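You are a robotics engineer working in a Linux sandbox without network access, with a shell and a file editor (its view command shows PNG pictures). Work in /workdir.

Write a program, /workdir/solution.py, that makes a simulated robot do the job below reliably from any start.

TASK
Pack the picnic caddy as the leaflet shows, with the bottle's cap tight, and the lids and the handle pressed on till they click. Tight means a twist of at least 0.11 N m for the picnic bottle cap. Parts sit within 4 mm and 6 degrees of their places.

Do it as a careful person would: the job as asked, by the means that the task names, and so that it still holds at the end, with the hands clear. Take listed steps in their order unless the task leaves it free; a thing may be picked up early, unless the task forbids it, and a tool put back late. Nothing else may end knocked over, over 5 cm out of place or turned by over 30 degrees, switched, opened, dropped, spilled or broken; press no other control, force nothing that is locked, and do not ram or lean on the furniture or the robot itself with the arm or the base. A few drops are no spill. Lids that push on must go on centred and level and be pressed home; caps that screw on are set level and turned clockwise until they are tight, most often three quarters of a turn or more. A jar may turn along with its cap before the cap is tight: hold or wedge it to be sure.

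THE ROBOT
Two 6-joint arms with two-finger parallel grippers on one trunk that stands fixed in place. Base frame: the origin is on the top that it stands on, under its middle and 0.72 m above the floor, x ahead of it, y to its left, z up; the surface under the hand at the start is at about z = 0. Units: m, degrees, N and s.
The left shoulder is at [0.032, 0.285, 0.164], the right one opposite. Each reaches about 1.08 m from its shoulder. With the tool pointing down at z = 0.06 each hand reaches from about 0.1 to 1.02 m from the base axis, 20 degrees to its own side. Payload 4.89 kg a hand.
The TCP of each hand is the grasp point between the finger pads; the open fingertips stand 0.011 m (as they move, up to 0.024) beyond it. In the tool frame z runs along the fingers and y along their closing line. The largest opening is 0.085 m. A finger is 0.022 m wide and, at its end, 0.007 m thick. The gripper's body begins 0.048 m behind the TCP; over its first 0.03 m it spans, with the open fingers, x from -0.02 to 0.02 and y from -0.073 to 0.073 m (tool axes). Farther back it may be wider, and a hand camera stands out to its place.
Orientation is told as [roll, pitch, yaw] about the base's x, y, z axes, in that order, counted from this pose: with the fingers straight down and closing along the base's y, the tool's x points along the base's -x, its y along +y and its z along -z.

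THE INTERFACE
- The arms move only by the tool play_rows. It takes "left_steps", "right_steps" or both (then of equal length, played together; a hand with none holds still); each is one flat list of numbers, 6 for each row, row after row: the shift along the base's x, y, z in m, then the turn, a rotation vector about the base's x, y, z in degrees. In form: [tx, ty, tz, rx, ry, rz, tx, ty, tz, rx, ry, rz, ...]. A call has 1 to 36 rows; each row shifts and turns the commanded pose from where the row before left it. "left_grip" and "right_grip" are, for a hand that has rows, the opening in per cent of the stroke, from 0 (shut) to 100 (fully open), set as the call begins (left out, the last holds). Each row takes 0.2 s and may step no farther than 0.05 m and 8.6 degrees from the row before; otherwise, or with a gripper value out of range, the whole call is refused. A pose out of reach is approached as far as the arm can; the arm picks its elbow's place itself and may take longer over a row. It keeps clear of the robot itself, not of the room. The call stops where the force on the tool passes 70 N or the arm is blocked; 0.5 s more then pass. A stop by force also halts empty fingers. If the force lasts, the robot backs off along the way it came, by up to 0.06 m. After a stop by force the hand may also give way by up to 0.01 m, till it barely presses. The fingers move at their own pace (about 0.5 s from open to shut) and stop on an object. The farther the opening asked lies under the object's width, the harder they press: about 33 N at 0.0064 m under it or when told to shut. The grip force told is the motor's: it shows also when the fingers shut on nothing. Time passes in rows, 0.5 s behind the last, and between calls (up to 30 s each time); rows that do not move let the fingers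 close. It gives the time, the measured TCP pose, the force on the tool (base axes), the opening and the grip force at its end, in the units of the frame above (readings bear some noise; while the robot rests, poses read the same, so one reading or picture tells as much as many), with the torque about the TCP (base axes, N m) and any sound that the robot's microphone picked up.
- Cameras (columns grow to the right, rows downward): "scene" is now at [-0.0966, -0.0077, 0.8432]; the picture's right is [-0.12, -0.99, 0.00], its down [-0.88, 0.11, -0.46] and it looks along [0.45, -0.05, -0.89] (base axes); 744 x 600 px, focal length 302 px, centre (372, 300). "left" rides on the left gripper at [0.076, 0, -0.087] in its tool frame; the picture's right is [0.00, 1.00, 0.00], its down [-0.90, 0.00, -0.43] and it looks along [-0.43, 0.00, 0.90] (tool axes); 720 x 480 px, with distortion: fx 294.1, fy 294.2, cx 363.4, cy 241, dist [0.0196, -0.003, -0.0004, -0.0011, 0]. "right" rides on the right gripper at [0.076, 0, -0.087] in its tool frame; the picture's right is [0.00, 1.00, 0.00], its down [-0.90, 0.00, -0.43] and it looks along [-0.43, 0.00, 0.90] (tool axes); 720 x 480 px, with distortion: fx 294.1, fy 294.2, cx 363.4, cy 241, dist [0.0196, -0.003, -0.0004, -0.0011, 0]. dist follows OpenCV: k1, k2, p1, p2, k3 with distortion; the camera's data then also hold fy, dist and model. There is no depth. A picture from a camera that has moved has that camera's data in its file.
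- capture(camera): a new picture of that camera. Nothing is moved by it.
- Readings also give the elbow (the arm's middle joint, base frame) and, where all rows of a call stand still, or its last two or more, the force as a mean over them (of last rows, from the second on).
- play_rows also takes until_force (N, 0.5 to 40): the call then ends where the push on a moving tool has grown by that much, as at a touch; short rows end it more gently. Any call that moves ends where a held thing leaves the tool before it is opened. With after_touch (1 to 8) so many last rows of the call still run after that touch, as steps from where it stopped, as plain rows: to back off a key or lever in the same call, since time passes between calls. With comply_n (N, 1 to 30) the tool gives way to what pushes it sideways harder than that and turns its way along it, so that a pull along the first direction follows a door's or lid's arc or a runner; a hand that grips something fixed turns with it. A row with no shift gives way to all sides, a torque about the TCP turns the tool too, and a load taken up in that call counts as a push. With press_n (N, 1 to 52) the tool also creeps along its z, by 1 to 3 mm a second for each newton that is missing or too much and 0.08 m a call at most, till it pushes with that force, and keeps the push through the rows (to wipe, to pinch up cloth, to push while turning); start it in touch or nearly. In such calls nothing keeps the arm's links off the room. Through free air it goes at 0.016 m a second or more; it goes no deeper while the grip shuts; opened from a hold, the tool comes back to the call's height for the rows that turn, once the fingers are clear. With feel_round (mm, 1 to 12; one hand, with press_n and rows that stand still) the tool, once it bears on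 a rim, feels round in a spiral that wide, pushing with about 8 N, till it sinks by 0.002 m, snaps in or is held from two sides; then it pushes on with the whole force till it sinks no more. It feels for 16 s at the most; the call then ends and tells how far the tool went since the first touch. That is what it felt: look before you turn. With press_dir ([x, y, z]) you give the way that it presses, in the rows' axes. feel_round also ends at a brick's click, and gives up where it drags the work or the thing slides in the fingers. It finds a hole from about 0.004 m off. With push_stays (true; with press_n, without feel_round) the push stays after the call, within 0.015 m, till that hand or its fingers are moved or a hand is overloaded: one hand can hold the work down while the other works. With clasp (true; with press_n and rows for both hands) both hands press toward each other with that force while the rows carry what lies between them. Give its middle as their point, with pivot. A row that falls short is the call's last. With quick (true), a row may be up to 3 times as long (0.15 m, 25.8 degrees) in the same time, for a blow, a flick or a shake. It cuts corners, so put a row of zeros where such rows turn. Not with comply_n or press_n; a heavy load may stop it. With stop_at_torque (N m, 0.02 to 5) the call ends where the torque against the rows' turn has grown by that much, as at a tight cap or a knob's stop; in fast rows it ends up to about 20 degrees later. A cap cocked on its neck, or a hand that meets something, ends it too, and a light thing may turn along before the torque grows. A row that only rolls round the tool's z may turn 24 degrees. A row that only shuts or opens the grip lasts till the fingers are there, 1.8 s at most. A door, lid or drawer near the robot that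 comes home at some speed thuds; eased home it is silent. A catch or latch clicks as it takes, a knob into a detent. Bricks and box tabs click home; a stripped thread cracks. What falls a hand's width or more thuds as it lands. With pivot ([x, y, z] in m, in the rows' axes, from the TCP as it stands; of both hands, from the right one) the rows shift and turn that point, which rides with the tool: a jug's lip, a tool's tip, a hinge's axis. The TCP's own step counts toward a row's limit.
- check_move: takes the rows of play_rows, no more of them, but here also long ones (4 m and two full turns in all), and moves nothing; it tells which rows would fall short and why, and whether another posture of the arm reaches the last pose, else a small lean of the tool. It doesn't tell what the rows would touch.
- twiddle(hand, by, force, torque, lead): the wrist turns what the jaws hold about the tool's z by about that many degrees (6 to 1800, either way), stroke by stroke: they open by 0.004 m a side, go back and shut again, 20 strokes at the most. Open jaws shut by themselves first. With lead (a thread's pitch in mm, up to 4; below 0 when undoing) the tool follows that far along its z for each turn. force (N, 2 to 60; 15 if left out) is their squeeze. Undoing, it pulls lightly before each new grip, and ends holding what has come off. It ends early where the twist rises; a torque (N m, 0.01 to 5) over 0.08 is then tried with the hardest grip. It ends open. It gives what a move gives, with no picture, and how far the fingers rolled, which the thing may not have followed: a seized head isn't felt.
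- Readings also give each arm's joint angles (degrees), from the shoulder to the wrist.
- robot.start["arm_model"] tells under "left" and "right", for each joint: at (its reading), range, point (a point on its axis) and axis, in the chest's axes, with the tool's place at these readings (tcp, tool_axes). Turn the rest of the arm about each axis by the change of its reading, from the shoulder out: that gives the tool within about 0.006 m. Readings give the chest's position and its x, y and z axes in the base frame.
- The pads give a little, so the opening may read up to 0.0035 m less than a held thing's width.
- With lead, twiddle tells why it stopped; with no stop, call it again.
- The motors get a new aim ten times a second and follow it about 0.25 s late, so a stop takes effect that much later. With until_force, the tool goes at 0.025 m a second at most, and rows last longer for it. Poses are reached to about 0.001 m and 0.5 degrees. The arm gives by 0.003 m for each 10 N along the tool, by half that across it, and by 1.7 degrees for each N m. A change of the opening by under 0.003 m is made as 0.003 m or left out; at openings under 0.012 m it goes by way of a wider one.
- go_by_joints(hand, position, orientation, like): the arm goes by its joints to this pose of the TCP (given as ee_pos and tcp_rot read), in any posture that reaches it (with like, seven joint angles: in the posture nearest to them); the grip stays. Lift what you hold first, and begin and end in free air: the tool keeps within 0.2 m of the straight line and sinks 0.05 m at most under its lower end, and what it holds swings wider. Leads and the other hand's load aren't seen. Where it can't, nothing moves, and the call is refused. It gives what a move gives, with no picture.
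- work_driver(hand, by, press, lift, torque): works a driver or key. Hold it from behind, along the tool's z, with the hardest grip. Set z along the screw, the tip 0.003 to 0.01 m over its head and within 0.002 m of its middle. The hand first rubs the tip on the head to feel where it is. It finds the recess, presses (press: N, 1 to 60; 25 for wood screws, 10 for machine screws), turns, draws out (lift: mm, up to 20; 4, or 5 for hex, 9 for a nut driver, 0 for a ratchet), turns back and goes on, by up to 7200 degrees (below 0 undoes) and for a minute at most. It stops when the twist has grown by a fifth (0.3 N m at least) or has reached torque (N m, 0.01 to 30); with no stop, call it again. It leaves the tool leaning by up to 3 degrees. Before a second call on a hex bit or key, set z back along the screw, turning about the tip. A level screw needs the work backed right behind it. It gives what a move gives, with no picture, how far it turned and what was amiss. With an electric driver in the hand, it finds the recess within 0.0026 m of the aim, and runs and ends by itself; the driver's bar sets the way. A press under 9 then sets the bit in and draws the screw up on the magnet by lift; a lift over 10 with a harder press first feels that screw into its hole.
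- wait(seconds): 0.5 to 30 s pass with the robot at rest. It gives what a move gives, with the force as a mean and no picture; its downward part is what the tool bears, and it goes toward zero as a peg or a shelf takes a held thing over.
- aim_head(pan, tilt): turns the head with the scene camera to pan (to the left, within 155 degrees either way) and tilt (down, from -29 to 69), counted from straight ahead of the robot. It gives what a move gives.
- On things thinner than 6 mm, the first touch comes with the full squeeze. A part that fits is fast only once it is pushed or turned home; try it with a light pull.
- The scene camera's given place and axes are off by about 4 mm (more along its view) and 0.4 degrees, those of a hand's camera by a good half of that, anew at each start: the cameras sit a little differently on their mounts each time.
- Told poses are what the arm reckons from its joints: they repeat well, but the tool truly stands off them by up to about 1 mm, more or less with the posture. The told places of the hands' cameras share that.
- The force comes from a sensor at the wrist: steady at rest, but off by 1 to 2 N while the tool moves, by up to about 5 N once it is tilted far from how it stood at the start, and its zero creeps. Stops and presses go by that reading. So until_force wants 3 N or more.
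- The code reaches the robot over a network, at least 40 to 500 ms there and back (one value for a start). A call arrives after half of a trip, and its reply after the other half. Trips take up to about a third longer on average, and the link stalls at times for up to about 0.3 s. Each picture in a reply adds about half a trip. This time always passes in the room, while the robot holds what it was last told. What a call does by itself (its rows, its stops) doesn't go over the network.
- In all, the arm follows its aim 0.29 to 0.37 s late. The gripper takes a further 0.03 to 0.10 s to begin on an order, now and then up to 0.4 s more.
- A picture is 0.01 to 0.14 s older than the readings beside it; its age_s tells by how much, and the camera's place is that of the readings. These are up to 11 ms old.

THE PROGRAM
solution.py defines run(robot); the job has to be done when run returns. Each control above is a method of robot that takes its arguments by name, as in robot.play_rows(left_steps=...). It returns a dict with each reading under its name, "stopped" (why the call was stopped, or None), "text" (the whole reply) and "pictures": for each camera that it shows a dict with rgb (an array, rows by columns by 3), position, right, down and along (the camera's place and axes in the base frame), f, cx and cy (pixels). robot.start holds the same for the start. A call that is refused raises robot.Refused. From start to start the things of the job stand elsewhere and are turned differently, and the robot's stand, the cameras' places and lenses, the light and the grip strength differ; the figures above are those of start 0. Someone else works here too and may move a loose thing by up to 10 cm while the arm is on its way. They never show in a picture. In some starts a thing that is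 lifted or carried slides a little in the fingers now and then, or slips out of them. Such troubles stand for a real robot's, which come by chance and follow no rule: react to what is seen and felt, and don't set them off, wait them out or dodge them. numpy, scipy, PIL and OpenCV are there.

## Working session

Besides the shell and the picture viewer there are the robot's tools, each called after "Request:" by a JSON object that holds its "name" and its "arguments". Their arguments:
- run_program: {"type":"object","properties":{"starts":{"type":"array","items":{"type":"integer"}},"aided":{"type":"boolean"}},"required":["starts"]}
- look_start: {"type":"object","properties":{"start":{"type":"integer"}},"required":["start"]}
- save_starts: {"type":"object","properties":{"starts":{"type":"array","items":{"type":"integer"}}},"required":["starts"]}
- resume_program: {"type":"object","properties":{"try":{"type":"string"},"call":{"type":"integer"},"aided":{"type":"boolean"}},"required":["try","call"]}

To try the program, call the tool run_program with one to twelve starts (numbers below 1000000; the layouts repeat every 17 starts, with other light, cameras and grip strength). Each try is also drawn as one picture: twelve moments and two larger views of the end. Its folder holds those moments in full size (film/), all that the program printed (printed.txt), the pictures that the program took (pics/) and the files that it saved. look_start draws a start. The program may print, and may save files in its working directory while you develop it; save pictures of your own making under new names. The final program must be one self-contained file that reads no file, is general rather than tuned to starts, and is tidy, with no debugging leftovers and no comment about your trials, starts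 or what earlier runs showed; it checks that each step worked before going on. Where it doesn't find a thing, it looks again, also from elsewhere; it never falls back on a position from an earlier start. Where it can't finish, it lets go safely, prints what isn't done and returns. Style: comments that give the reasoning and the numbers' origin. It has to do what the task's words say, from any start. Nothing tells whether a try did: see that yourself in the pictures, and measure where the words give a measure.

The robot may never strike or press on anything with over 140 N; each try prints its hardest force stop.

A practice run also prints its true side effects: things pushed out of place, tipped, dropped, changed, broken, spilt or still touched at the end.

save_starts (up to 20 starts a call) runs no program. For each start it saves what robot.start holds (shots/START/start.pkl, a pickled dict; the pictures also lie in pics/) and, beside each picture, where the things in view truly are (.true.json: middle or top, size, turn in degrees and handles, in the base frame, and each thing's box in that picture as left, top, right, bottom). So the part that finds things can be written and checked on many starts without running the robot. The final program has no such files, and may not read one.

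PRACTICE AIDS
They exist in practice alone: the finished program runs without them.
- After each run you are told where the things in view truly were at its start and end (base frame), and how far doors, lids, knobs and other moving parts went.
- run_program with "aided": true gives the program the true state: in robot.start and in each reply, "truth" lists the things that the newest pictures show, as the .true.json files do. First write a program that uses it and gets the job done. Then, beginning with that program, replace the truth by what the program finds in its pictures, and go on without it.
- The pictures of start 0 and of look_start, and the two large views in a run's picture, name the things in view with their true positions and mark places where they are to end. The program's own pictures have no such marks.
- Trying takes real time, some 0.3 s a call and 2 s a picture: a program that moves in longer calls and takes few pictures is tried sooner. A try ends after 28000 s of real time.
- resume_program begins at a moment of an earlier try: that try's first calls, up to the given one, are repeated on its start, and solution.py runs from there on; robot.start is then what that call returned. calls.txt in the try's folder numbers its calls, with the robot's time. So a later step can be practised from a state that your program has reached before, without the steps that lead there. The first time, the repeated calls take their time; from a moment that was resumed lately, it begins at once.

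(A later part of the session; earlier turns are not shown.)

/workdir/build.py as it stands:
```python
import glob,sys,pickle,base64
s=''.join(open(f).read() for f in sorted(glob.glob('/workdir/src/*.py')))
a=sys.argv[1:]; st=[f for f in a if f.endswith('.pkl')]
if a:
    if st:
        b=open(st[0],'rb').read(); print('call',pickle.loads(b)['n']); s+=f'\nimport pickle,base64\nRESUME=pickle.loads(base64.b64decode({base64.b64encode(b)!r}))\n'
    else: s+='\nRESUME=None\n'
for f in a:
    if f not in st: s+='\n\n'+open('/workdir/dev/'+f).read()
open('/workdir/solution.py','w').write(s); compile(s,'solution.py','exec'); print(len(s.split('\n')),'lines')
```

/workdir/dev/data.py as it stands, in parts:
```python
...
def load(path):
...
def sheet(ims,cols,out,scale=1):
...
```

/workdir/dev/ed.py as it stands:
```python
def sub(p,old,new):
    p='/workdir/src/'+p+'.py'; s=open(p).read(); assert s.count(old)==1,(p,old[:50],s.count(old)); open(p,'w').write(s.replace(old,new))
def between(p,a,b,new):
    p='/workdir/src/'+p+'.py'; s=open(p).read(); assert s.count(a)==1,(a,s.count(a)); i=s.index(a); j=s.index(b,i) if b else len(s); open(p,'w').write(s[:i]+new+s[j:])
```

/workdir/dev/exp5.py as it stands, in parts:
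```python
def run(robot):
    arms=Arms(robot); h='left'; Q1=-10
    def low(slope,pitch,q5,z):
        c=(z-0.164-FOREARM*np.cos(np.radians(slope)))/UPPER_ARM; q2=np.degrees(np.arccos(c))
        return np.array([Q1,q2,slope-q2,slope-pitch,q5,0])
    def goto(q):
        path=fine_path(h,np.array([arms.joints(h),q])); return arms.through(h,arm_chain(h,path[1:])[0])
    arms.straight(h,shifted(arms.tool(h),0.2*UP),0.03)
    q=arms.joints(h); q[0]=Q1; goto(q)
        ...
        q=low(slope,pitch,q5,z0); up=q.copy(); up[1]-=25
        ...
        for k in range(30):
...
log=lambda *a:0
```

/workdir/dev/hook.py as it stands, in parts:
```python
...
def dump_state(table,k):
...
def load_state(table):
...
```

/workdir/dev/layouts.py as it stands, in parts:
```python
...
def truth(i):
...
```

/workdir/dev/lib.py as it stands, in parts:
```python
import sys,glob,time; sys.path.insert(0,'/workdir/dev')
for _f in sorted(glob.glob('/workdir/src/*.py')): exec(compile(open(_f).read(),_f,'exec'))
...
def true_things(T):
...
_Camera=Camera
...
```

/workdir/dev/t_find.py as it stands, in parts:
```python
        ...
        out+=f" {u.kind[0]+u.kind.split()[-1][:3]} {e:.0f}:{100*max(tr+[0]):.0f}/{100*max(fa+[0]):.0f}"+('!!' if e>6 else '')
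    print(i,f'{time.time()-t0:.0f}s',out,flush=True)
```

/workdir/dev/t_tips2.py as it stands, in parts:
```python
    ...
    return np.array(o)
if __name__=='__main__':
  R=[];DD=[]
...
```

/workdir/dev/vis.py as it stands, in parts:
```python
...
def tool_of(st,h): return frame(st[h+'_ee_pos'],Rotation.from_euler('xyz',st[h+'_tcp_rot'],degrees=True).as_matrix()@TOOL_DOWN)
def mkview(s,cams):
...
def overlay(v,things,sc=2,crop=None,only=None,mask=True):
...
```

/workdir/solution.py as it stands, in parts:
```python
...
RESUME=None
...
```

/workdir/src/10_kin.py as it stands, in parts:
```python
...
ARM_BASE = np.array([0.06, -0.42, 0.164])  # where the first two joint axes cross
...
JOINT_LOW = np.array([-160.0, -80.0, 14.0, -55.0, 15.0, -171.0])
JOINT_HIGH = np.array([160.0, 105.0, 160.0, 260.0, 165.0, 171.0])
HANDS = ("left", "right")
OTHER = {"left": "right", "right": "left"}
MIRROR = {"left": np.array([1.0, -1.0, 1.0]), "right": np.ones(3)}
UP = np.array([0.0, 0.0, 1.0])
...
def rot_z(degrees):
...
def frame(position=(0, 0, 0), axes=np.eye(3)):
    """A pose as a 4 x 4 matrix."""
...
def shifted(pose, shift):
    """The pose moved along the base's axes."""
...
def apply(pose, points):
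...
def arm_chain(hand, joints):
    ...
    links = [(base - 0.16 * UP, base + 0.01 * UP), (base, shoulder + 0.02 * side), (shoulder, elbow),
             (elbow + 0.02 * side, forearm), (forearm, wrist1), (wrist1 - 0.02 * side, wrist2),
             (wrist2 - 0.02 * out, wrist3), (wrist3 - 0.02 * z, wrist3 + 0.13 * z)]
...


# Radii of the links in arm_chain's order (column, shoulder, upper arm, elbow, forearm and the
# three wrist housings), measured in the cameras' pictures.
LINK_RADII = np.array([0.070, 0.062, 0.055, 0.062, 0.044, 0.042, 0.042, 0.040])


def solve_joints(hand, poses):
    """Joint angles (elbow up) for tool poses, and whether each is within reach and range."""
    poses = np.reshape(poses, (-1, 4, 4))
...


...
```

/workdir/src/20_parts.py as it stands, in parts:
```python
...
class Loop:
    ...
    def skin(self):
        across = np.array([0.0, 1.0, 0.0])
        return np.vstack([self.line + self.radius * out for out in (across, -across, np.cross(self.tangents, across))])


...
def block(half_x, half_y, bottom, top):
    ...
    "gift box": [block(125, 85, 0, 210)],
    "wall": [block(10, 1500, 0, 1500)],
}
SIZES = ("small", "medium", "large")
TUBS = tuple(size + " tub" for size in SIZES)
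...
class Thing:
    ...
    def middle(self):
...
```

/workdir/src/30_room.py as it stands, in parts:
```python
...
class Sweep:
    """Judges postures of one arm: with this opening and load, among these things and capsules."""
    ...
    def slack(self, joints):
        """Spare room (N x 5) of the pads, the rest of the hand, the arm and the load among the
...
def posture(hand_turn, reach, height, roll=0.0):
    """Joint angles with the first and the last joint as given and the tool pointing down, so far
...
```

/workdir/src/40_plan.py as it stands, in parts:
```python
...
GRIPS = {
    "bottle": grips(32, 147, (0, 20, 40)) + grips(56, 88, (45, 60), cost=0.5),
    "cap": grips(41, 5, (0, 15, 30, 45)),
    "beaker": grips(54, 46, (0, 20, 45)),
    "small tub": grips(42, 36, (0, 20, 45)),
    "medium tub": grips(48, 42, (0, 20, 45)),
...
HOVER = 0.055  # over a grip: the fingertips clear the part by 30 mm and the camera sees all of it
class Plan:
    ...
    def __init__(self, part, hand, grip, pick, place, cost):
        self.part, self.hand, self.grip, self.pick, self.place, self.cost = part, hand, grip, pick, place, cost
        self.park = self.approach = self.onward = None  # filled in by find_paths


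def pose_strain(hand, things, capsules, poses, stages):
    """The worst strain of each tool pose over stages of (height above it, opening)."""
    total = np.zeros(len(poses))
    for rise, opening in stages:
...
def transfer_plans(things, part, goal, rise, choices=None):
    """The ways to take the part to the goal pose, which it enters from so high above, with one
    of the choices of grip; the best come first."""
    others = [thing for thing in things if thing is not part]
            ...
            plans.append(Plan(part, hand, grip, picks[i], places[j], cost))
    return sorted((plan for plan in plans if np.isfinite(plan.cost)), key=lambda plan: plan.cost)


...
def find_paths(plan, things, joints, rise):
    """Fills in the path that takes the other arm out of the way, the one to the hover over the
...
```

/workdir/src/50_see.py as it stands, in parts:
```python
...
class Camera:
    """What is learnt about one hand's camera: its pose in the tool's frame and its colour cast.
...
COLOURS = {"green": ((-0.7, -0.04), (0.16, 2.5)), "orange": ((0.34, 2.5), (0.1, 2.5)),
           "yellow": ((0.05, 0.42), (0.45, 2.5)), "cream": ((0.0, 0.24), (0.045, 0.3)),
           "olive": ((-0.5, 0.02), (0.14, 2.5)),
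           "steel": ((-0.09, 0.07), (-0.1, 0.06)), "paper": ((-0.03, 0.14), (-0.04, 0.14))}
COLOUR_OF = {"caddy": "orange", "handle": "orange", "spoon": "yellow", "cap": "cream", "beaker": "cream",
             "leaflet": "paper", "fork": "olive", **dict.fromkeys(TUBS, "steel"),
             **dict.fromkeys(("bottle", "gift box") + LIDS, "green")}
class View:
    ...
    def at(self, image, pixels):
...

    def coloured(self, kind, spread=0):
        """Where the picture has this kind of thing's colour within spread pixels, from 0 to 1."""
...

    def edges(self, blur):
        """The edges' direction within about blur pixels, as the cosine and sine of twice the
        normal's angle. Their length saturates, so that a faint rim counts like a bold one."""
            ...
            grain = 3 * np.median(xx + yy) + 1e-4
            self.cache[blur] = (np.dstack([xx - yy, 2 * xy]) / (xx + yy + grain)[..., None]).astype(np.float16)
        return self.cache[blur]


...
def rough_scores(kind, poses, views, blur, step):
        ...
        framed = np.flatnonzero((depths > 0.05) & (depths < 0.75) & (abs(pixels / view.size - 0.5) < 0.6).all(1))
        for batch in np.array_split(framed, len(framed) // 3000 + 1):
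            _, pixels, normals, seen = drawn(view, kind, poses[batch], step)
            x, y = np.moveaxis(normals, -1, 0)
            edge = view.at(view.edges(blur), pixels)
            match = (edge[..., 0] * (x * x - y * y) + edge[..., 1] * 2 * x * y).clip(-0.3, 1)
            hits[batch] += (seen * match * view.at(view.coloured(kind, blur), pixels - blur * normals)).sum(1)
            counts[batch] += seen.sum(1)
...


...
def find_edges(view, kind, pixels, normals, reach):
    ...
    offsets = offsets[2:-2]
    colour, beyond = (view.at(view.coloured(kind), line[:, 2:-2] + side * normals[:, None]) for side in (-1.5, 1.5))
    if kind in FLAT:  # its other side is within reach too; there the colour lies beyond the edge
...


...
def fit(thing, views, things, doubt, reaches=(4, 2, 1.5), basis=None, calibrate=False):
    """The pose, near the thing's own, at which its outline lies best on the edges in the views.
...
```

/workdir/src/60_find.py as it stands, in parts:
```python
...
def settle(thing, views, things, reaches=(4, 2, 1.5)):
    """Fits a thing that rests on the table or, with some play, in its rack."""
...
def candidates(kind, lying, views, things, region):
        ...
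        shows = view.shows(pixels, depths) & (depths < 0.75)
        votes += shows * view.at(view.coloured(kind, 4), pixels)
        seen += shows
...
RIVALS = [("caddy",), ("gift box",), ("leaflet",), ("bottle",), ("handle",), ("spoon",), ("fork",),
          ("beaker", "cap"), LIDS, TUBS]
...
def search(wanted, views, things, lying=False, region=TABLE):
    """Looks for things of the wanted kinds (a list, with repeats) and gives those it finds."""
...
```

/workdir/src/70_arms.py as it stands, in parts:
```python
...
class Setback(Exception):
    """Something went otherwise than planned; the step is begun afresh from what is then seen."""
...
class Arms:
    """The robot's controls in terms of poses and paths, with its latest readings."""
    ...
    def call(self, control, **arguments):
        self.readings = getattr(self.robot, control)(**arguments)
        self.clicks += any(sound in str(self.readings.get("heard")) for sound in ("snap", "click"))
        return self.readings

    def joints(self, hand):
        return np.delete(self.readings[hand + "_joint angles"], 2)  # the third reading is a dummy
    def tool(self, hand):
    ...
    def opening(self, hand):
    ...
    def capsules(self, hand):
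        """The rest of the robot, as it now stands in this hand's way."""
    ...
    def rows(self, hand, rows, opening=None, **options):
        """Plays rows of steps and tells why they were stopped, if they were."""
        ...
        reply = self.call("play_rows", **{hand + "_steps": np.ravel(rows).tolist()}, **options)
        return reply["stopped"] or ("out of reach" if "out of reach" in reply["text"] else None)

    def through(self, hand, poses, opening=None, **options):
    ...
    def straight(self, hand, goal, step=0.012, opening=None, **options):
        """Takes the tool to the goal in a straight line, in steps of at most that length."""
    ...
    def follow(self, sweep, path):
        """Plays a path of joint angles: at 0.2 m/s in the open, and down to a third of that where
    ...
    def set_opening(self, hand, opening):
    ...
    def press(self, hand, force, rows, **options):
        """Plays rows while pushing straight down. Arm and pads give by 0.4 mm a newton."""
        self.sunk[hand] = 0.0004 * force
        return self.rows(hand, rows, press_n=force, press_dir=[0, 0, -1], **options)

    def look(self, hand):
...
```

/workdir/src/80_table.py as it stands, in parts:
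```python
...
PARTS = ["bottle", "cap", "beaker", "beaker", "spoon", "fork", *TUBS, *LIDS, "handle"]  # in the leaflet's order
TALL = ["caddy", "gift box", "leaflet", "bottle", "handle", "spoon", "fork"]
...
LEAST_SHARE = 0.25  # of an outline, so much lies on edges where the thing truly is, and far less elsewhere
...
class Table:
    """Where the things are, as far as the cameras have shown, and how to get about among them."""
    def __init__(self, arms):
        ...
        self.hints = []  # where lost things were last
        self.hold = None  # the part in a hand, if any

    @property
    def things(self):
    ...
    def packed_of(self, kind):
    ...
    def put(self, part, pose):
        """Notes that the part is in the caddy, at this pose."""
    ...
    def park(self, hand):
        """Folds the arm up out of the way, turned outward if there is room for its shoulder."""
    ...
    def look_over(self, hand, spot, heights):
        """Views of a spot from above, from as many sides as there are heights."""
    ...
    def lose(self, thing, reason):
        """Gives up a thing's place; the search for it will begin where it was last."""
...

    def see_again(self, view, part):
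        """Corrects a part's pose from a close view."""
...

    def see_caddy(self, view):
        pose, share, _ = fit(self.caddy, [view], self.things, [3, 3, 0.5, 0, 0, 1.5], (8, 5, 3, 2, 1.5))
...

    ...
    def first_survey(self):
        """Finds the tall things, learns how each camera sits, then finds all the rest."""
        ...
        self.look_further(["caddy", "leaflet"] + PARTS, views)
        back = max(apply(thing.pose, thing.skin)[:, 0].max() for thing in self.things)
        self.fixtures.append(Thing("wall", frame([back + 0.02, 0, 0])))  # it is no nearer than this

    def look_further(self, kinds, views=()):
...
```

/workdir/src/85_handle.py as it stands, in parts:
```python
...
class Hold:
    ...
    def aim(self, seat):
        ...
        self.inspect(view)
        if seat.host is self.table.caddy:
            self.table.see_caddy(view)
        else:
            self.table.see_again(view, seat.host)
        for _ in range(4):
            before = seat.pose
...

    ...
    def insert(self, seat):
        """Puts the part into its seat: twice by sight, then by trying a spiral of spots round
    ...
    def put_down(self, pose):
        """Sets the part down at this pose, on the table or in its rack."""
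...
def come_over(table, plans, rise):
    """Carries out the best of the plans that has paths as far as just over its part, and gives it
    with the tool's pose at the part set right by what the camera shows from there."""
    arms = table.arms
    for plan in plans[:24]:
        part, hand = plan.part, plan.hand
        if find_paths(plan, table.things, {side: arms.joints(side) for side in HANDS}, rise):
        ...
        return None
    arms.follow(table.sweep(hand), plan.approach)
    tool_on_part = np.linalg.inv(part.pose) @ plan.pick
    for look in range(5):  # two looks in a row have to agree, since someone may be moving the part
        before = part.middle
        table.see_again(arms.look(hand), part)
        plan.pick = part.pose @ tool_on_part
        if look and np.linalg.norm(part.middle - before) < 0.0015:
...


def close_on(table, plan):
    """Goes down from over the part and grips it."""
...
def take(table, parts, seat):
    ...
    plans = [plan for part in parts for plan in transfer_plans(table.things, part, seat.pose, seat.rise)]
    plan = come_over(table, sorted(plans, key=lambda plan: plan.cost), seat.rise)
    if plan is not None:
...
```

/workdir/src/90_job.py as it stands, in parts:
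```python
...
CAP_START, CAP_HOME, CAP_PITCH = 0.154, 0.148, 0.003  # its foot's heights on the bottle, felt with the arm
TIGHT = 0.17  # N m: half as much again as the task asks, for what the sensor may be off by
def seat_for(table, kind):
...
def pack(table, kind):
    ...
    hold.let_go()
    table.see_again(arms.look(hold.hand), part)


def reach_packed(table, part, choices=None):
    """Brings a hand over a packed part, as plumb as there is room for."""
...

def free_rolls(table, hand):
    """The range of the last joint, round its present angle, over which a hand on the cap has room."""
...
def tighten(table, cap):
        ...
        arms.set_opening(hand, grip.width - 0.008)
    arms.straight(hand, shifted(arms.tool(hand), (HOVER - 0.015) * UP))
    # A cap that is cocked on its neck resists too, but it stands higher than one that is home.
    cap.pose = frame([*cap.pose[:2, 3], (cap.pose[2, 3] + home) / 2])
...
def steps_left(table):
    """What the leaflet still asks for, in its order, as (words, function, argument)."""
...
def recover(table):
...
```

```bash
cd /workdir && cat > /tmp/e.py <<'E'
import sys; sys.path.insert(0,'/workdir/dev')
from ed import *
sub('10_kin',"(elbow + 0.02 * side, forearm), (forearm, wrist1), (wrist1 - 0.02 * side, wrist2),",
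 "(elbow + 0.02 * side, forearm), (forearm, wrist1 + 0.04 * (wrist1 - forearm)), (wrist1, wrist2),")
between('10_kin',"# Radii of the links in arm_chain's","def solve_joints",'''# Radii of the links in arm_chain's order (column, shoulder, upper arm, elbow, forearm and the
# three wrist housings), measured in the cameras' pictures and by touch. The forearm's end
# reaches 72 mm past the first wrist axis.
LINK_RADII = np.array([0.070, 0.062, 0.055, 0.062, 0.056, 0.044, 0.044, 0.040])


''')
sub('20_parts',"np.cross(self.tangents, across))])","np.cross(across, self.tangents))])")
sub('20_parts','''    "wall": [block(10, 1500, 0, 1500)],
''','''    "wall": [block(10, 1500, 0, 1500)],
    "next bench": [block(600, 300, 0, 300)],  # beside the table, with cartons on it
''')
sub('70_arms','''        self.readings = getattr(self.robot, control)(**arguments)
''','''        try:
            self.readings = getattr(self.robot, control)(**arguments)
        except self.robot.Refused as refusal:
            raise Setback(f"the robot refused a move: {refusal}") from refusal
''')
sub('70_arms','''        return reply["stopped"] or ("out of reach" if "out of reach" in reply["text"] else None)
''','''        return reply["stopped"] or next((words for words in ("out of reach", "leant on something")
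                                         if words in reply["text"]), None)
''')
sub('70_arms','''        self.sunk[hand] = 0.0004 * force
        return self.rows(hand, rows, press_n=force, press_dir=[0, 0, -1], **options)
''','''        stopped = self.rows(hand, rows, press_n=force, press_dir=[0, 0, -1], **options)
        self.sunk[hand] = 0 if stopped else 0.0004 * force  # a stop sets the command to where the tool is
        return stopped
''')
between('80_table',"    def see_again(self","    def see_caddy",'''    def see_loose(self, view, part):
        """Corrects a loose part's pose from a close view."""
        pose, share, _ = settle(part, [view], self.things, (10, 6, 3, 2, 1.5))
        if share < LEAST_SHARE:
            raise self.lose(part, "is not where it was")
        part.pose = pose

    def see_packed(self, views, part):
        """Corrects a packed part's pose from close views, and tells whether they show it."""
        doubt = [1.5, 1.5, 0.3, 0.2, 0.2, 0] if part.is_round else [0.3, 0.3, 0.3, 1.5, 0.3, 1]
        pose, share, count = fit(part, views, self.things, doubt, (5, 3, 2, 1.5))
        # Steel mirrors the caddy: little of its outline shows, and the middle of its well is the better guess.
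        if share > LEAST_SHARE and count > 40 and part.kind not in TUBS:
            self.put(part, pose)
        return share > LEAST_SHARE / 2 and count > 20

''')
sub('80_table','''        back = max(apply(thing.pose, thing.skin)[:, 0].max() for thing in self.things)
        self.fixtures.append(Thing("wall", frame([back + 0.02, 0, 0])))  # it is no nearer than this
''','''        # The wall and the next bench are no nearer than the table's things and the robot's base allow.
        points = np.vstack([apply(thing.pose, thing.skin) for thing in self.things] + [ARM_BASE - 0.15])
        self.fixtures += [Thing("wall", frame([points[:, 0].max() + 0.02, 0, 0])),
                          Thing("next bench", frame([0.3, points[:, 1].min() - 0.4, 0]))]
''')
sub('85_handle','''        if seat.host is self.table.caddy:
            self.table.see_caddy(view)
        else:
            self.table.see_again(view, seat.host)
''','''        self.table.see_caddy(view)
        if seat.host is not self.table.caddy:
            self.table.see_packed([view], seat.host)
''')
sub('85_handle','''        before = part.middle
        table.see_again(arms.look(hand), part)
''','''        before, view = part.middle, arms.look(hand)
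        if part in table.packed:
            table.see_caddy(view)
            table.see_packed([view], part)
        else:
            table.see_loose(view, part)
''')
sub('85_handle','''    arms = table.arms
    for plan in plans[:24]:
''','''    arms = table.arms
    for plan in sorted(plans, key=lambda plan: plan.cost + 0.4 * sum(map(plan.is_like, table.tried)))[:24]:
''')
sub('85_handle','''    arms.follow(table.sweep(hand), plan.approach)
''','''    table.tried.append(plan)
    arms.follow(table.sweep(hand), plan.approach)
''')
sub('85_handle',"come_over(table, sorted(plans, key=lambda plan: plan.cost), seat.rise)","come_over(table, plans, seat.rise)")
sub('80_table','''        self.hold = None  # the part in a hand, if any
''','''        self.hold = None  # the part in a hand, if any
        self.tried = []  # the plans tried for the step at hand; after a setback others are preferred
''')
sub('40_plan','''filled in by find_paths
''','''filled in by find_paths

    def is_like(self, other):
        """Whether both bring the same hand from nearly the same side."""
        return self.hand == other.hand and abs(self.pick - other.pick)[:3, :3].max() < 0.4
''')
sub('40_plan','''    of the choices of grip; the best come first."""''','''    of the choices of grip."""''')
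sub('40_plan',"    return sorted((plan for plan in plans if np.isfinite(plan.cost)), key=lambda plan: plan.cost)","    return [plan for plan in plans if np.isfinite(plan.cost)]")
sub('90_job','''    table.see_again(arms.look(hold.hand), part)
''','''    if part not in table.fast:  # a click is proof enough; the others have to show in their place
        view = arms.look(hold.hand)
        table.see_caddy(view)
        if not (table.see_packed([view], part)
                or table.see_packed(table.look_over(hold.hand, part.middle, (0.25, 0.25, 0.25)), part)):
            raise table.lose(part, "is not in its place")
''')
between('90_job',"def free_rolls","    arms.straight(hand, shifted(arms.tool(hand), (HOVER - 0.015) * UP))\n    # A cap",'''def clockwise_roll(arms, hand):
    """The last joint's angle, counted clockwise as seen from above; the left arm is a mirror image."""
    return arms.joints(hand)[5] * MIRROR[hand][1]


def free_rolls(table, hand):
    """The range of clockwise rolls, round the present one, over which a hand on the cap has room."""
    joints, now = table.arms.joints(hand), clockwise_roll(table.arms, hand)
    rolls = np.arange(JOINT_LOW[5] + 6, JOINT_HIGH[5] - 5, 5.0)
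    others = [thing for thing in table.things if thing.kind not in ("bottle", "cap")]
    sweep = Sweep(hand, others, table.arms.capsules(hand), table.arms.opening(hand) + 0.012)
    blocked = rolls[sweep.slack([np.r_[joints[:5], roll * MIRROR[hand][1]] for roll in rolls]).min(1) < 0.004]
    return max([rolls[0], *(blocked[blocked < now] + 5)]), min([rolls[-1], *(blocked[blocked > now] - 5)])


def tighten(table, cap):
    """Turns the cap clockwise, stroke by stroke, until it resists with the twist asked for. A push
    from above wedges the bottle against the floor of its well, so that it does not turn along."""
    arms = table.arms
    plan = reach_packed(table, cap, [grip for grip in GRIPS["cap"] if grip.lean == 0])
    hand, grip = plan.hand, plan.grip
    roll = functools.partial(clockwise_roll, arms, hand)
    home = table.packed_of("bottle").pose[2, 3] + CAP_HOME
    close_on(table, plan)
    low, high = free_rolls(table, hand)
    log('   rolls',low,high,roll())
    first_roll, turned, stopped = roll(), 0.0, None
    for _ in range(20):
        while not stopped and (count := int(min((high - roll()) / 6, 35))) > 1:
            start = roll()
            stopped = arms.press(hand, 20 if turned < 900 else 40, [[0, 0, 0, 0, 0, -6]] * count + [[0] * 6],
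                                 stop_at_torque=TIGHT)
            turned += roll() - start
        log('   cap turned',turned,'sank',(plan.pick-arms.tool(hand))[2,3]*1000,stopped)
        arms.set_opening(hand, grip.release)
        if stopped or turned > 1500:
            break
        sunk = min(CAP_PITCH * turned / 360, cap.pose[2, 3] - home)
        rolls = np.linspace(roll(), low, int((high - low) / 20) + 2)
        arms.straight(hand, shifted(plan.pick, (0.003 - sunk) * UP) @ frame(axes=rot_z(rolls[0] - first_roll)))
        arms.rows(hand, [[0, 0, 0, 0, 0, -step] for step in np.diff(rolls)])
        arms.straight(hand, shifted(plan.pick, -sunk * UP) @ frame(axes=rot_z(low - first_roll)))
        arms.set_opening(hand, grip.width - 0.008)
''')
between('90_job',"def run(robot):",None,'''def leave(table):
    """Sets down whatever is still in a hand, where it came from, and takes both hands away."""
    try:
        if table.hold:
            table.hold.put_down(table.hold.origin)
        for hand in HANDS:
            table.park(hand)
    except Setback as setback:
        print(f"Setback: {setback}."); log('SETBACK',setback)


def run(robot):
    table = Table(Arms(robot))
    load_state(table) if RESUME else table.first_survey()
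    setbacks, upset = collections.Counter(), False
    while (steps := steps_left(table)) and setbacks[len(steps)] < 7:
        words, step, argument = steps[0]
        log('==',words); SPY.tag=getattr(argument,'kind',argument)
        try:
            if upset:
                recover(table)
            dump_state(table,len(steps))
            step(table, argument)
            upset, table.tried = False, []
        except Setback as setback:
            print(f"Setback: {setback}."); log('SETBACK',setback)
            setbacks[len(steps)] += 1
            upset = True
    leave(table)
    print("Not done: " + ", ".join(words for words, _, _ in steps) + "." if steps else "The caddy is packed.")
''')
E
python /tmp/e.py && sed -i 's#^/left the tool/#/leant on/ {l=l" LEANT"}\n/left the tool/#' sm && cat > dev/t_plan.py <<'E'
from lib import *
class FakeArms: pass
def world(i):
    table=Table(None); T=true_things(truth(i)); table.loose=[t for t in T if t.kind!='rack']; table.fixtures=[t for t in T if t.kind=='rack']
    points=np.vstack([apply(t.pose,t.skin) for t in T]+[ARM_BASE-0.15])
    table.fixtures+=[Thing("wall",frame([points[:,0].max()+0.02,0,0])),Thing("next bench",frame([0.3,points[:,1].min()-0.4,0]))]
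    return table
def best(table,parts,goal,rise,J,choices=None):
    P=sorted([p for part in parts for p in transfer_plans(table.things,part,goal,rise,choices)],key=lambda p:p.cost)
    for n,p in enumerate(P[:24]):
        if find_paths(p,table.things,J,rise): return p,f'{p.hand[0]}{p.grip.lean}/{p.cost:.1f}'+(f'#{n}' if n else '')
    return None,f'FAIL({len(P)})'
if __name__=='__main__':
  for i in map(int,sys.argv[1:]):
    table=world(i); J={h:posture(2,0.36,0.37,90) for h in HANDS}; line=[]; t0=time.time()
    for k in PARTS:
        seat=seat_for(table,k); parts=[t for t in table.loose if t.kind==k]
        p,s=best(table,parts,seat.pose,seat.rise,J); line.append(f'{k[0]+k.split()[-1][:3]}:'+s)
        if p: J[OTHER[p.hand]]=p.park[-1]; J[p.hand]=solve_joints(p.hand,shifted(p.place,HOVER*UP))[0][0]
        part=p.part if p else parts[0]; table.put(part,seat.pose)
        if k=='cap': line.append('turn:'+best(table,[part],part.pose,HOVER,J,[g for g in GRIPS['cap'] if g.lean==0])[1])
    print(i,f'{time.time()-t0:.0f}s',' '.join(line),flush=True)
E
cd dev; export OMP_NUM_THREADS=1 OPENBLAS_NUM_THREADS=1; (python t_plan.py 0 2 4 6 8 10 12 14 16 > /tmp/p0 2>&1 & python t_plan.py 1 3 5 7 9 11 13 15 > /tmp/p1 2>&1; wait); sort -n /tmp/p0 /tmp/p1
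```

```text
0 12s bbot:l0/1.3 ccap:l0/2.0 turn:l0/3.0 bbea:r0/1.0 bbea:r0/1.1 sspo:r0/0.8 ffor:r0/1.0 stub:l0/2.3 mtub:r0/1.6 ltub:r0/1.4 slid:l15/2.2 mlid:l0/1.9 llid:r15/2.5 hhan:r10/1.2
1 11s bbot:r0/1.0 ccap:l0/2.3 turn:r0/2.9 bbea:r0/1.0 bbea:r20/2.2 sspo:r0/0.7 ffor:r0/0.9 stub:r0/2.1 mtub:r0/1.4 ltub:l0/1.5 slid:r0/2.4 mlid:r0/1.7 llid:r0/1.7 hhan:r10/1.2
2 12s bbot:r0/1.1 ccap:l0/2.5 turn:r0/3.1 bbea:l0/1.0 bbea:r0/1.0 sspo:r0/0.8 ffor:r0/1.0 stub:r0/2.2 mtub:l0/1.2 ltub:l0/1.2 slid:l0/2.2 mlid:r0/2.3 llid:r0/2.0 hhan:r10/1.3
3 13s bbot:r0/0.9 ccap:r0/1.9 turn:r0/2.8 bbea:l0/1.2 bbea:r20/1.7 sspo:r0/0.9 ffor:r10/1.5 stub:l0/2.3 mtub:l0/1.3 ltub:l0/1.5 slid:l0/2.2 mlid:r0/2.2 llid:r0/2.0 hhan:r10/1.2
4 11s bbot:l0/0.9 ccap:l0/1.5 turn:l0/2.5 bbea:l0/0.9 bbea:l0/1.0 sspo:l0/1.1 ffor:l0/1.2 stub:l20/2.3 mtub:l0/1.1 ltub:l0/1.2 slid:l15/2.5 mlid:r15/3.0 llid:l30/3.1 hhan:l10/1.4
5 13s bbot:r0/1.0 ccap:l0/2.0 turn:r0/2.8 bbea:r0/1.1 bbea:r0/1.1 sspo:r0/0.8 ffor:r0/1.0 stub:r0/2.2 mtub:r0/1.4 ltub:r0/1.6 slid:r0/2.4 mlid:r0/1.5 llid:r0/1.6 hhan:r10/1.1
6 13s bbot:r0/0.9 ccap:r0/1.7 turn:r0/2.9 bbea:r0/1.0 bbea:l0/1.1 sspo:r0/0.9 ffor:r0/1.0 stub:r0/2.5 mtub:r0/1.8 ltub:l0/1.4 slid:l0/2.4 mlid:l0/1.9 llid:l0/2.0 hhan:r10/1.3
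7 13s bbot:r0/1.0 ccap:r0/2.0 turn:r0/2.9 bbea:l0/1.0 bbea:r0/1.3 sspo:r0/0.8 ffor:r0/1.0 stub:l0/2.3 mtub:l0/1.3 ltub:r0/1.6 slid:l0/2.1 mlid:r0/2.2 llid:r0/1.8 hhan:r10/1.2
8 12s bbot:r0/0.9 ccap:r0/2.1 turn:r0/2.8 bbea:l0/1.1 bbea:r45/3.1 sspo:r0/0.7 ffor:r0/0.9 stub:r0/2.3 mtub:r0/1.5 ltub:r0/1.5 slid:l0/2.1 mlid:l0/1.9 llid:l0/1.7 hhan:r10/1.1
9 15s bbot:r0/1.1 ccap:l0/1.7 turn:l0/2.7 bbea:r0/1.0 bbea:l0/1.1 sspo:r0/0.9 ffor:r0/1.1 stub:l20/2.5 mtub:l0/1.4 ltub:r0/1.5 slid:l0/2.0 mlid:r0/2.4 llid:l0/1.8 hhan:r10/1.3
10 13s bbot:r0/1.1 ccap:r0/1.8 turn:l0/3.0 bbea:r0/1.0 bbea:l0/1.1 sspo:r0/0.9 ffor:r10/1.5 stub:l0/2.2 mtub:l0/1.4 ltub:r0/1.4 slid:l0/2.0 mlid:r0/1.9 llid:r0/1.9 hhan:r10/1.2
11 13s bbot:l0/0.9 ccap:l0/1.9 turn:r0/2.9 bbea:l0/1.1 bbea:r0/1.2 sspo:l0/1.5 ffor:l0/1.7 stub:l0/2.3 mtub:l0/1.3 ltub:r0/1.6 slid:l0/2.2 mlid:l0/1.9 llid:r0/1.9 hhan:r10/1.2
12 12s bbot:r40/2.2 ccap:r0/1.6 turn:r0/2.7 bbea:r0/0.9 bbea:r0/1.4 sspo:r0/0.8 ffor:r0/0.9 stub:r20/2.5 mtub:l0/1.6 ltub:r0/1.5 slid:r0/2.4 mlid:r0/2.2 llid:r0/2.0 hhan:r10/1.2
13 11s bbot:r60/4.0 ccap:l0/2.1 turn:r0/3.1 bbea:l0/1.0 bbea:r0/1.1 sspo:l0/1.4 ffor:l0/1.7 stub:r0/2.3 mtub:l0/1.1 ltub:l20/1.5 slid:l15/2.2 mlid:l0/2.0 llid:r0/2.4 hhan:r10/1.2
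14 12s bbot:r0/0.9 ccap:r15/2.1 turn:r0/2.7 bbea:l0/1.1 bbea:r0/1.0 sspo:r0/0.8 ffor:r0/0.9 stub:r0/2.3 mtub:r0/1.2 ltub:r0/1.5 slid:r0/2.0 mlid:r0/2.0 llid:r0/2.3 hhan:r10/1.2
15 12s bbot:r0/0.9 ccap:r0/1.6 turn:r0/2.6 bbea:r0/1.0 bbea:r0/1.0 sspo:r0/0.7 ffor:r0/0.8 stub:l0/2.5 mtub:l0/1.3 ltub:l0/1.3 slid:r0/2.3 mlid:l0/1.8 llid:r0/2.4 hhan:r10/1.1
16 13s bbot:r0/0.8 ccap:r0/1.7 turn:r0/2.5 bbea:l0/1.3 bbea:r0/1.2 sspo:l0/1.7 ffor:l-10/2.9 stub:r0/2.3 mtub:r0/1.5 ltub:r0/1.3 slid:r0/2.2 mlid:r0/1.9 llid:r0/1.6 hhan:r20/1.4
```

```bash
cd /workdir && python build.py hook.py && df -h /workdir | tail -1 && du -sh runs
```

```text
1776 lines
/dev/vda        252G  3.3G   78G   4% /
1.7G	runs
```

Request:
{"name": "run_program", "arguments": {"starts": [35,38,39,42,45,46,48,50], "aided": true}}

```text
start 35: the simulator could not run this start; take another

start 38: the program ran to its end; ended at 1022 s after 458 calls; force stops 0; side effects: none; picture: runs/023_start38/film.png
truly, at the start (base frame, m): picnic caddy middle [0.395, 0.264, 0.018], turned -6.0 degrees; small picnic tub middle [0.17, 0.254, 0.025], turned 141.0 degrees; large picnic tub middle [0.304, 0.6, 0.035], turned -153.0 degrees; picnic bottle middle [0.568, 0.073, 0.083], turned -24.0 degrees; picnic beaker middle [0.143, 0.08, 0.034], turned 9.0 degrees; picnic beaker middle [0.44, 0.058, 0.034], turned 38.0 degrees; picnic fork middle [0.282, -0.156, 0.074], turned -90.0 degrees; picnic spoon middle [0.278, -0.104, 0.073], turned -90.0 degrees; small tub lid middle [0.307, 0.402, 0.007], turned 172.0 degrees; medium tub lid middle [0.201, 0.382, 0.007], turned 106.0 degrees; large tub lid middle [0.111, 0.553, 0.007], turned -154.0 degrees; picnic bottle cap middle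 [0.14, -0.112, 0.011], turned -34.0 degrees; caddy handle middle [0.42, -0.15, 0.108], turned -90.0 degrees; leaflet middle [0.664, 0.384, 0.133], turned -86.0 degrees
truly, at the end (base frame, m): picnic caddy middle [0.395, 0.264, 0.018], turned -6.0 degrees; medium picnic tub middle [0.392, 0.222, 0.036], turned -91.0 degrees; large picnic tub middle [0.472, 0.212, 0.041], turned 142.0 degrees; picnic bottle middle [0.32, 0.311, 0.089], turned 43.0 degrees; picnic beaker middle [0.479, 0.297, 0.04], turned 44.0 degrees; picnic beaker middle [0.479, 0.297, 0.077], turned 63.0 degrees; picnic fork middle [0.378, 0.316, 0.075], turned -6.0 degrees; picnic spoon middle [0.422, 0.31, 0.074], turned -6.0 degrees; small tub lid middle [0.312, 0.228, 0.053], turned -14.0 degrees; medium tub lid middle [0.392, 0.222, 0.063], turned 39.0 degrees; large tub lid middle [0.472, 0.212, 0.073], turned 70.0 degrees; picnic bottle cap middle [0.32, 0.311, 0.165], turned 78.0 degrees; caddy handle middle [0.395, 0.264, 0.11], turned -6.0 degrees
The caddy is packed.
calls 458 shots 131 sim 1022s real 2007s

start 39: the simulator could not run this start; take another

start 42: the simulator could not run this start; take another

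start 45: the simulator could not run this start; take another

start 46: the program ran to its end; ended at 1076 s after 491 calls; force stops 0; side effects: none; picture: runs/023_start46/film.png
truly, at the start (base frame, m): picnic caddy middle [0.437, -0.225, 0.018], turned 89.0 degrees; small picnic tub middle [0.213, -0.305, 0.025], turned -93.0 degrees; medium picnic tub middle [0.433, 0.135, 0.03], turned 124.0 degrees; large picnic tub middle [0.387, 0.039, 0.035], turned -140.0 degrees; picnic bottle middle [0.144, -0.516, 0.083], turned -141.0 degrees; picnic beaker middle [0.295, -0.424, 0.034], turned -48.0 degrees; picnic beaker middle [0.251, -0.15, 0.034], turned -32.0 degrees; picnic fork middle [0.282, -0.556, 0.074], turned -90.0 degrees; picnic spoon middle [0.278, -0.504, 0.073], turned -90.0 degrees; small tub lid middle [0.41, 0.256, 0.007], turned 59.0 degrees; medium tub lid middle [0.136, 0.06, 0.007], turned 31.0 degrees; large tub lid middle [0.219, 0.226, 0.007], turned 114.0 degrees; picnic bottle cap middle [0.603, -0.34, 0.011], turned 49.0 degrees; caddy handle middle [0.42, -0.55, 0.108], turned -90.0 degrees; leaflet middle [0.671, 0.072, 0.133], turned -81.0 degrees
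truly, at the end (base frame, m): picnic caddy middle [0.438, -0.225, 0.018], turned 89.0 degrees; small picnic tub middle [0.481, -0.305, 0.031], turned -94.0 degrees; medium picnic tub middle [0.482, -0.224, 0.036], turned 80.0 degrees; large picnic tub middle [0.482, -0.145, 0.041], turned -81.0 degrees; picnic bottle middle [0.396, -0.305, 0.089], turned -61.0 degrees; picnic beaker middle [0.399, -0.142, 0.077], turned -19.0 degrees; picnic beaker middle [0.399, -0.143, 0.04], turned -43.0 degrees; picnic fork middle [0.389, -0.246, 0.075], turned 89.0 degrees; picnic spoon middle [0.388, -0.202, 0.074], turned 89.0 degrees; small tub lid middle [0.481, -0.305, 0.053], turned 18.0 degrees; medium tub lid middle [0.482, -0.224, 0.063], turned -90.0 degrees; large tub lid middle [0.482, -0.145, 0.073], turned 93.0 degrees; picnic bottle cap middle [0.396, -0.305, 0.165], turned 66.0 degrees; caddy handle middle [0.438, -0.225, 0.11], turned 90.0 degrees
The caddy is packed.
calls 491 shots 135 sim 1076s real 2079s

start 48: the simulator could not run this start; take another

start 50: the program did not end by itself; ended at 114 s after 62 calls; force stops 0; side effects: none; picture: runs/023_start50/film.png
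truly, at the start (base frame, m): picnic caddy middle [0.281, -0.242, 0.018], turned 146.0 degrees; small picnic tub middle [0.257, 0.168, 0.025], turned -84.0 degrees; medium picnic tub middle [0.331, 0.37, 0.03], turned 125.0 degrees; large picnic tub middle [0.426, -0.053, 0.035], turned 156.0 degrees; picnic bottle middle [0.519, -0.23, 0.083], turned 143.0 degrees; picnic beaker middle [0.187, -0.05, 0.034], turned -113.0 degrees; picnic beaker middle [0.222, 0.251, 0.034], turned 76.0 degrees; small tub lid middle [0.35, 0.16, 0.007], turned 180.0 degrees; medium tub lid middle [0.437, 0.177, 0.007], turned -91.0 degrees; large tub lid middle [0.256, 0.068, 0.007], turned -53.0 degrees; picnic bottle cap middle [0.443, -0.491, 0.011], turned -56.0 degrees; caddy handle middle [0.37, -0.45, 0.108], turned -90.0 degrees; picnic gift box middle [0.66, -0.6, 0.105], turned -86.0 degrees; leaflet middle [0.648, 0.132, 0.133], turned -87.0 degrees
truly, at the end (base frame, m): picnic caddy middle [0.281, -0.242, 0.018], turned 146.0 degrees; small picnic tub middle [0.257, 0.168, 0.025], turned -84.0 degrees; medium picnic tub middle [0.331, 0.37, 0.03], turned 125.0 degrees; large picnic tub middle [0.426, -0.053, 0.035], turned 156.0 degrees; picnic bottle middle [0.519, -0.23, 0.083], turned 143.0 degrees; picnic beaker middle [0.187, -0.05, 0.034], turned -113.0 degrees; picnic beaker middle [0.222, 0.251, 0.034], turned 76.0 degrees; picnic fork middle [0.232, -0.456, 0.074], turned -90.0 degrees; picnic spoon middle [0.228, -0.404, 0.073], turned -90.0 degrees; small tub lid middle [0.35, 0.16, 0.007], turned 180.0 degrees; medium tub lid middle [0.437, 0.177, 0.007], turned -91.0 degrees; large tub lid middle [0.256, 0.068, 0.007], turned -53.0 degrees; picnic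 bottle cap middle [0.443, -0.491, 0.011], turned -56.0 degrees; caddy handle middle [0.37, -0.45, 0.108], turned -90.0 degrees; leaflet middle [0.648, 0.132, 0.133], turned -87.0 degrees
```

```bash
cd /workdir; ls runs/023*; for d in runs/023*; do echo $d; tail -3 $d/printed.txt | cut -c1-300; done; dmesg 2>/dev/null | tail -8 | cut -c1-220; free -m; ./sm 023; ps aux --sort=-rss | head -5 | cut -c1-200
```

```text
runs/023_start35:
log.txt
pics
printed.txt
solution.py

runs/023_start38:
calls.txt
data.pkl
film
film.png
log.txt
pics
printed.txt
solution.py
state10.pkl
state11.pkl
state12.pkl
state13.pkl
state14.pkl
state15.pkl
state16.pkl
state17.pkl
state18.pkl
state2.pkl
state4.pkl
state6.pkl
state8.pkl
state9.pkl

runs/023_start39:
log.txt
pics
printed.txt
solution.py

runs/023_start42:
log.txt
pics
printed.txt
solution.py

runs/023_start45:
log.txt
pics
printed.txt
solution.py

runs/023_start46:
calls.txt
data.pkl
film
film.png
log.txt
pics
printed.txt
solution.py
state10.pkl
state11.pkl
state12.pkl
state13.pkl
state14.pkl
state15.pkl
state16.pkl
state17.pkl
state18.pkl
state2.pkl
state4.pkl
state6.pkl
state8.pkl
state9.pkl

runs/023_start48:
log.txt
pics
printed.txt
solution.py

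runs/023_start50:
calls.txt
film
film.png
log.txt
pics
printed.txt
solution.py
runs/023_start35
runs/023_start38
The caddy is packed.
calls 458 shots 131 sim 1022s real 2007s
runs/023_start39
runs/023_start42
runs/023_start45
runs/023_start46
The caddy is packed.
calls 491 shots 135 sim 1076s real 2079s
runs/023_start48
runs/023_start50
               total        used        free      shared  buff/cache   available
Mem:            3984         324        3671          13         211        3660
Swap:              0           0           0
-- runs/023_start35

-- runs/023_start38
bottle <l0> z2;cap <l0> z2;tighten the cap <l0> turned 149 sank 1.28 TNone turned 479 sank 4.58 TNone turned 721 sank 5.98 Tone;beaker <l0> z0;beaker <l0> z1;spoon <l0> z0;fork <l0> z0;small tub <l20> z0;medium tub <l0> z0;large tub <l0> z0;small lid <l15> z1 (snap@15);medium lid <r15> z1 (snap@15);large lid <l30> z1 (snap@25);handle <l10> z3 (snap@25)
-- runs/023_start39

-- runs/023_start42

-- runs/023_start45

-- runs/023_start46
bottle <r40> z0;cap <r0> z0;tighten the cap <r0> turned 222 sank 2.68 TNone turned 546 sank 4.98 TNone turned 723 sank 5.88 Tone;beaker <r0> z0;beaker <r0> z0;spoon <r0> z2;fork <r0> z0;small tub <r20> z0;medium tub <l0> z0;large tub <r0> z0;small lid <r0> z1 (snap@25);medium lid <r0> z10 z10 z10 z10 z2 (snap@25);large lid <r0> z1 (snap@25);handle <r10> z2 (snap@25)
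-- runs/023_start48

-- runs/023_start50

USER       PID %CPU %MEM    VSZ   RSS TTY      STAT START   TIME COMMAND
root         1  0.3  0.3  66104 13760 ?        S<Ll 13:53   1:10 /process_api --firecracker-init --addr 0.0.0.0:2024 --max-ws-buffer-size 32768 --block-local-connections --log-vsock-port 5002 --contro
agent    19154  0.0  0.1   7112  4200 ?        R    20:09   0:00 ps aux --sort=-rss
agent    19096  0.0  0.0   6108  3352 ?        S    20:09   0:00 bash /dev/fd/3
```

```bash
cd /workdir && for d in runs/023_start{38,46} runs/020*; do echo $d $(awk '/^==/{exit} /capture/{n++} END{print n}' $d/log.txt); done; grep -v "off \[" runs/023_start42/log.txt | sed 's/  */ /g; s/F=.*//' | cut -c1-100 | grep -A1 -E "play|fit" | grep -v -E "^--|capture" | head -50; cat > /tmp/mem.py <<'E'
import sys; sys.path.insert(0,'/workdir/dev')
from vis import *
import resource
def rss(s): print(s,resource.getrusage(0).ru_maxrss//1024,'MB',f'{time.process_time():.0f}s')
rss('start'); D=load('/workdir/runs/023_start38')['shots'][:20]; rss('loaded')
cams={h:Camera() for h in HANDS}
for s in load('/workdir/runs/023_start38')['shots'][20:]:
    if 'seat' in s: cams[s['cam']].seat=s['seat']
V=[mkview(s,cams) for s in D]; rss('views'); F=[]
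for k in RIVALS:
    F+=search([x for x in TALL+PARTS[1:4]+PARTS[6:12] if x in k],V,F); rss(str(k))
E
OMP_NUM_THREADS=1 python /tmp/mem.py
```

```text
runs/023_start38 40
runs/023_start46 41
runs/020_start0 20
runs/020_start13 20
runs/020_start14 20
runs/020_start7 20
#1 t=2 play_ l n=5 {'left_grip': 100.0} p=[584.7 137.4 369.7] 
#2 t=4 play_ r n=5 {'right_grip': 100.0} p=[ 405.7 -824.2 370.3] 
#4 t=9 play_ l n=23 p=[371.4 196.2 370.1] 
#7 t=14 play_ l n=18 p=[371.5 195.9 369.8] 
#10 t=18 play_ l n=18 p=[371.5 195.8 370.4] 
#13 t=23 play_ l n=18 p=[371.4 195.7 370.9] 
#16 t=27 play_ r n=16 p=[ 338.6 -685.2 370.1] 
#19 t=32 play_ r n=18 p=[ 338.6 -685.4 369.7] 
#22 t=37 play_ r n=18 p=[ 338.2 -684.5 369.4] 
#25 t=41 play_ r n=18 p=[ 338.2 -684.7 369.7] 
#28 t=61 play_ l n=11 p=[646.9 180.9 370.3] 
#31 t=65 play_ l n=18 p=[646.8 180.9 370.1] 
#34 t=70 play_ l n=18 p=[647. 180.8 369.4] 
#37 t=75 play_ l n=18 p=[646.8 180.9 370.2] 
#40 t=91 play_ l n=10 p=[419.8 285.7 370.8] 
#43 t=96 play_ l n=18 p=[420.2 285.4 370.5] 
#46 t=100 play_ l n=18 p=[420.3 285.4 370.3] 
#49 t=106 play_ l n=18 p=[420.5 285.3 370. ] 
#52 t=140 play_ r n=10 p=[ 464.8 -539.2 370.6] 
#55 t=145 play_ r n=18 p=[ 464.8 -539.3 370.2] 
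#58 t=151 play_ r n=18 p=[ 465.1 -539.4 370.2] 
#61 t=186 play_ r n=18 p=[ 464.9 -540.3 370.6] 
#64 t=202 play_ r n=10 p=[ 419.3 -285.7 369.4] 
#67 t=207 play_ r n=18 p=[ 420.4 -285.9 369.3] 
#70 t=213 play_ r n=18 p=[ 420.4 -285.9 370.9] 
#73 t=218 play_ r n=18 p=[ 419.8 -285.7 369.9] 
#76 t=231 play_ l n=16 p=[ 278. -110.2 139.9] 
#79 t=237 play_ l n=21 p=[ 277.7 -110.5 280.1] 
#82 t=243 play_ l n=21 p=[ 278.5 -110.8 199.5] 
 fit caddy d=[0.15 0.39 0. ] r=[ 0. 0. -0.06] share=0.88 n=2697 err=[ 0. -0.9 0. ]
#85 t=250 play_ l n=15 p=[419.2 286.2 370.1] 
#88 t=257 play_ l n=22 p=[420.4 286.1 370.1] 
#91 t=263 play_ l n=22 p=[420.6 286. 369.7] 
#94 t=268 play_ r n=13 p=[ 277.8 -111. 139.4] 
#97 t=274 play_ r n=21 p=[ 278.4 -110.6 280.1] 
#100 t=280 play_ r n=21 p=[ 277.7 -111. 199.6] 
 fit caddy d=[-0.28 -0.36 0. ] r=[0. 0. 0.13] share=0.89 n=2420 err=[ 0.3 -0.6 0. ]
#103 t=285 play_ r n=11 p=[ 420. -286. 370.7] 
#106 t=292 play_ r n=22 p=[ 420.1 -286. 369.7] 
#109 t=298 play_ r n=22 p=[ 420.2 -285.8 370.2] 
start 79 MB 0s
loaded 214 MB 1s
views 236 MB 2s
('caddy',) 424 MB 11s
('gift box',) 449 MB 14s
('leaflet',) 483 MB 23s
('bottle',) 549 MB 25s
('handle',) 645 MB 28s
('spoon',) 647 MB 30s
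('fork',) 696 MB 31s
('beaker', 'cap') 750 MB 34s
('small lid', 'medium lid', 'large lid') 750 MB 36s
('small tub', 'medium tub', 'large tub') 824 MB 43s
```

```bash
cd /workdir && cat > /tmp/e.py <<'E'
import sys; sys.path.insert(0,'/workdir/dev')
from ed import *
between('50_see',"    def coloured(self","    def edges(",'''    def coloured(self, kind, pixels, spread=0):
        """Whether the picture has this kind of thing's colour within spread of the pixels, from 0 to 1."""
        colour = COLOUR_OF[kind]
        if colour not in self.cache:
            log = np.log(cv2.GaussianBlur(self.rgb, (0, 0), 1.0) + 0.04)  # the offset calms dark grain
            mask = cv2.inRange(-np.diff(log, axis=2), *np.array(COLOURS[colour]).T)
            self.cache[colour] = cv2.GaussianBlur(mask, (0, 0), 1.0)
        return self.at(cv2.dilate(self.cache[colour], np.ones((2 * spread + 1,) * 2)), pixels) / 255

''')
sub('50_see','''    def edges(self, blur):
        """The edges' direction within about blur pixels, as''','''    def edges(self, pixels, blur):
        """The edges' direction within about blur of the pixels, as''')
sub('50_see','''            self.cache[blur] = (np.dstack([xx - yy, 2 * xy]) / (xx + yy + grain)[..., None]).astype(np.float16)
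        return self.cache[blur]''','''            self.cache[blur] = (127 * np.dstack([xx - yy, 2 * xy]) / (xx + yy + grain)[..., None]).astype(np.int8)
        return self.at(self.cache[blur], pixels) / 127''')
sub('50_see',"len(framed) // 3000 + 1","len(framed) // 500 + 1")
sub('50_see',"edge = view.at(view.edges(blur), pixels)","edge = view.edges(pixels, blur)")
sub('50_see',"view.at(view.coloured(kind, blur), pixels - blur * normals)","view.coloured(kind, pixels - blur * normals, blur)")
sub('50_see',"(view.at(view.coloured(kind), line[:, 2:-2] + side * normals[:, None]) for","(view.coloured(kind, line[:, 2:-2] + side * normals[:, None]) for")
sub('60_find',"view.at(view.coloured(kind, 4), pixels)","view.coloured(kind, pixels, 4)")
E
python /tmp/e.py; cat > /tmp/mem.py <<'E'
import sys; sys.path.insert(0,'/workdir/dev')
from vis import *
import resource,lib
def rss(s): print(s,resource.getrusage(0).ru_maxrss//1024,'MB',f'{time.process_time():.0f}s')
lib.DEBUG=lambda o:print('   ',[(t.kind,round(s,2),t.middle[:2].round(2).tolist()) for s,t in sorted(o,key=lambda a:-a[0])[:2]])
for r in ('38','46'):
    D=pickle.load(open(f'/workdir/runs/023_start{r}/data.pkl','rb'))['shots'][:8]
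    for s in D: s['pic']['rgb']=cv2.imdecode(s['pic']['rgb'],1)
    cams={h:lib._Camera([s for s in D if s['cam']==h][0]['pic'],tool_of([s for s in D if s['cam']==h][0]['state'],h)) for h in HANDS}
    V=[mkview(s,cams) for s in D]; rss('views'); F=search(TALL,V,[]); rss([t.kind for t in F])
sheet([overlay(v,F,1) for v in V],3,'/tmp/a.png',0.75)
E
OMP_NUM_THREADS=1 python /tmp/mem.py
```

```text
views 147 MB 0s
    [('caddy', np.float64(0.53), [0.39, 0.26]), ('caddy', np.float64(0.31), [0.39, 0.26])]
    [('gift box', np.float64(0.04), [0.52, 0.24])]
    [('leaflet', np.float64(0.12), [0.48, 0.4]), ('leaflet', np.float64(0.11), [0.48, 0.26])]
    [('bottle', np.float64(0.28), [0.57, 0.07]), ('bottle', np.float64(0.26), [0.58, 0.08])]
    [('handle', np.float64(0.43), [0.42, -0.15]), ('handle', np.float64(0.21), [0.42, -0.13])]
    [('spoon', np.float64(0.44), [0.28, -0.1])]
    [('fork', np.float64(0.26), [0.62, -0.41]), ('fork', np.float64(0.25), [0.63, -0.42])]
['caddy', 'handle', 'spoon'] 212 MB 8s
views 246 MB 8s
    [('caddy', np.float64(0.54), [0.44, -0.23]), ('caddy', np.float64(0.37), [0.44, -0.23])]
    [('gift box', np.float64(0.24), [0.75, -0.74]), ('gift box', np.float64(0.24), [0.75, -0.74])]
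    [('leaflet', np.float64(0.34), [0.67, 0.07]), ('leaflet', np.float64(0.3), [0.68, 0.06])]
    [('bottle', np.float64(0.42), [0.14, -0.52]), ('bottle', np.float64(0.19), [0.64, -0.6])]
    [('handle', np.float64(0.34), [0.42, -0.55]), ('handle', np.float64(0.18), [0.42, -0.54])]
    [('spoon', np.float64(0.3), [0.28, -0.51]), ('spoon', np.float64(0.2), [0.28, -0.52])]
    [('fork', np.float64(0.22), [0.63, -0.83]), ('fork', np.float64(0.16), [0.65, -0.83])]
['caddy', 'leaflet', 'bottle', 'handle', 'spoon'] 246 MB 15s
```

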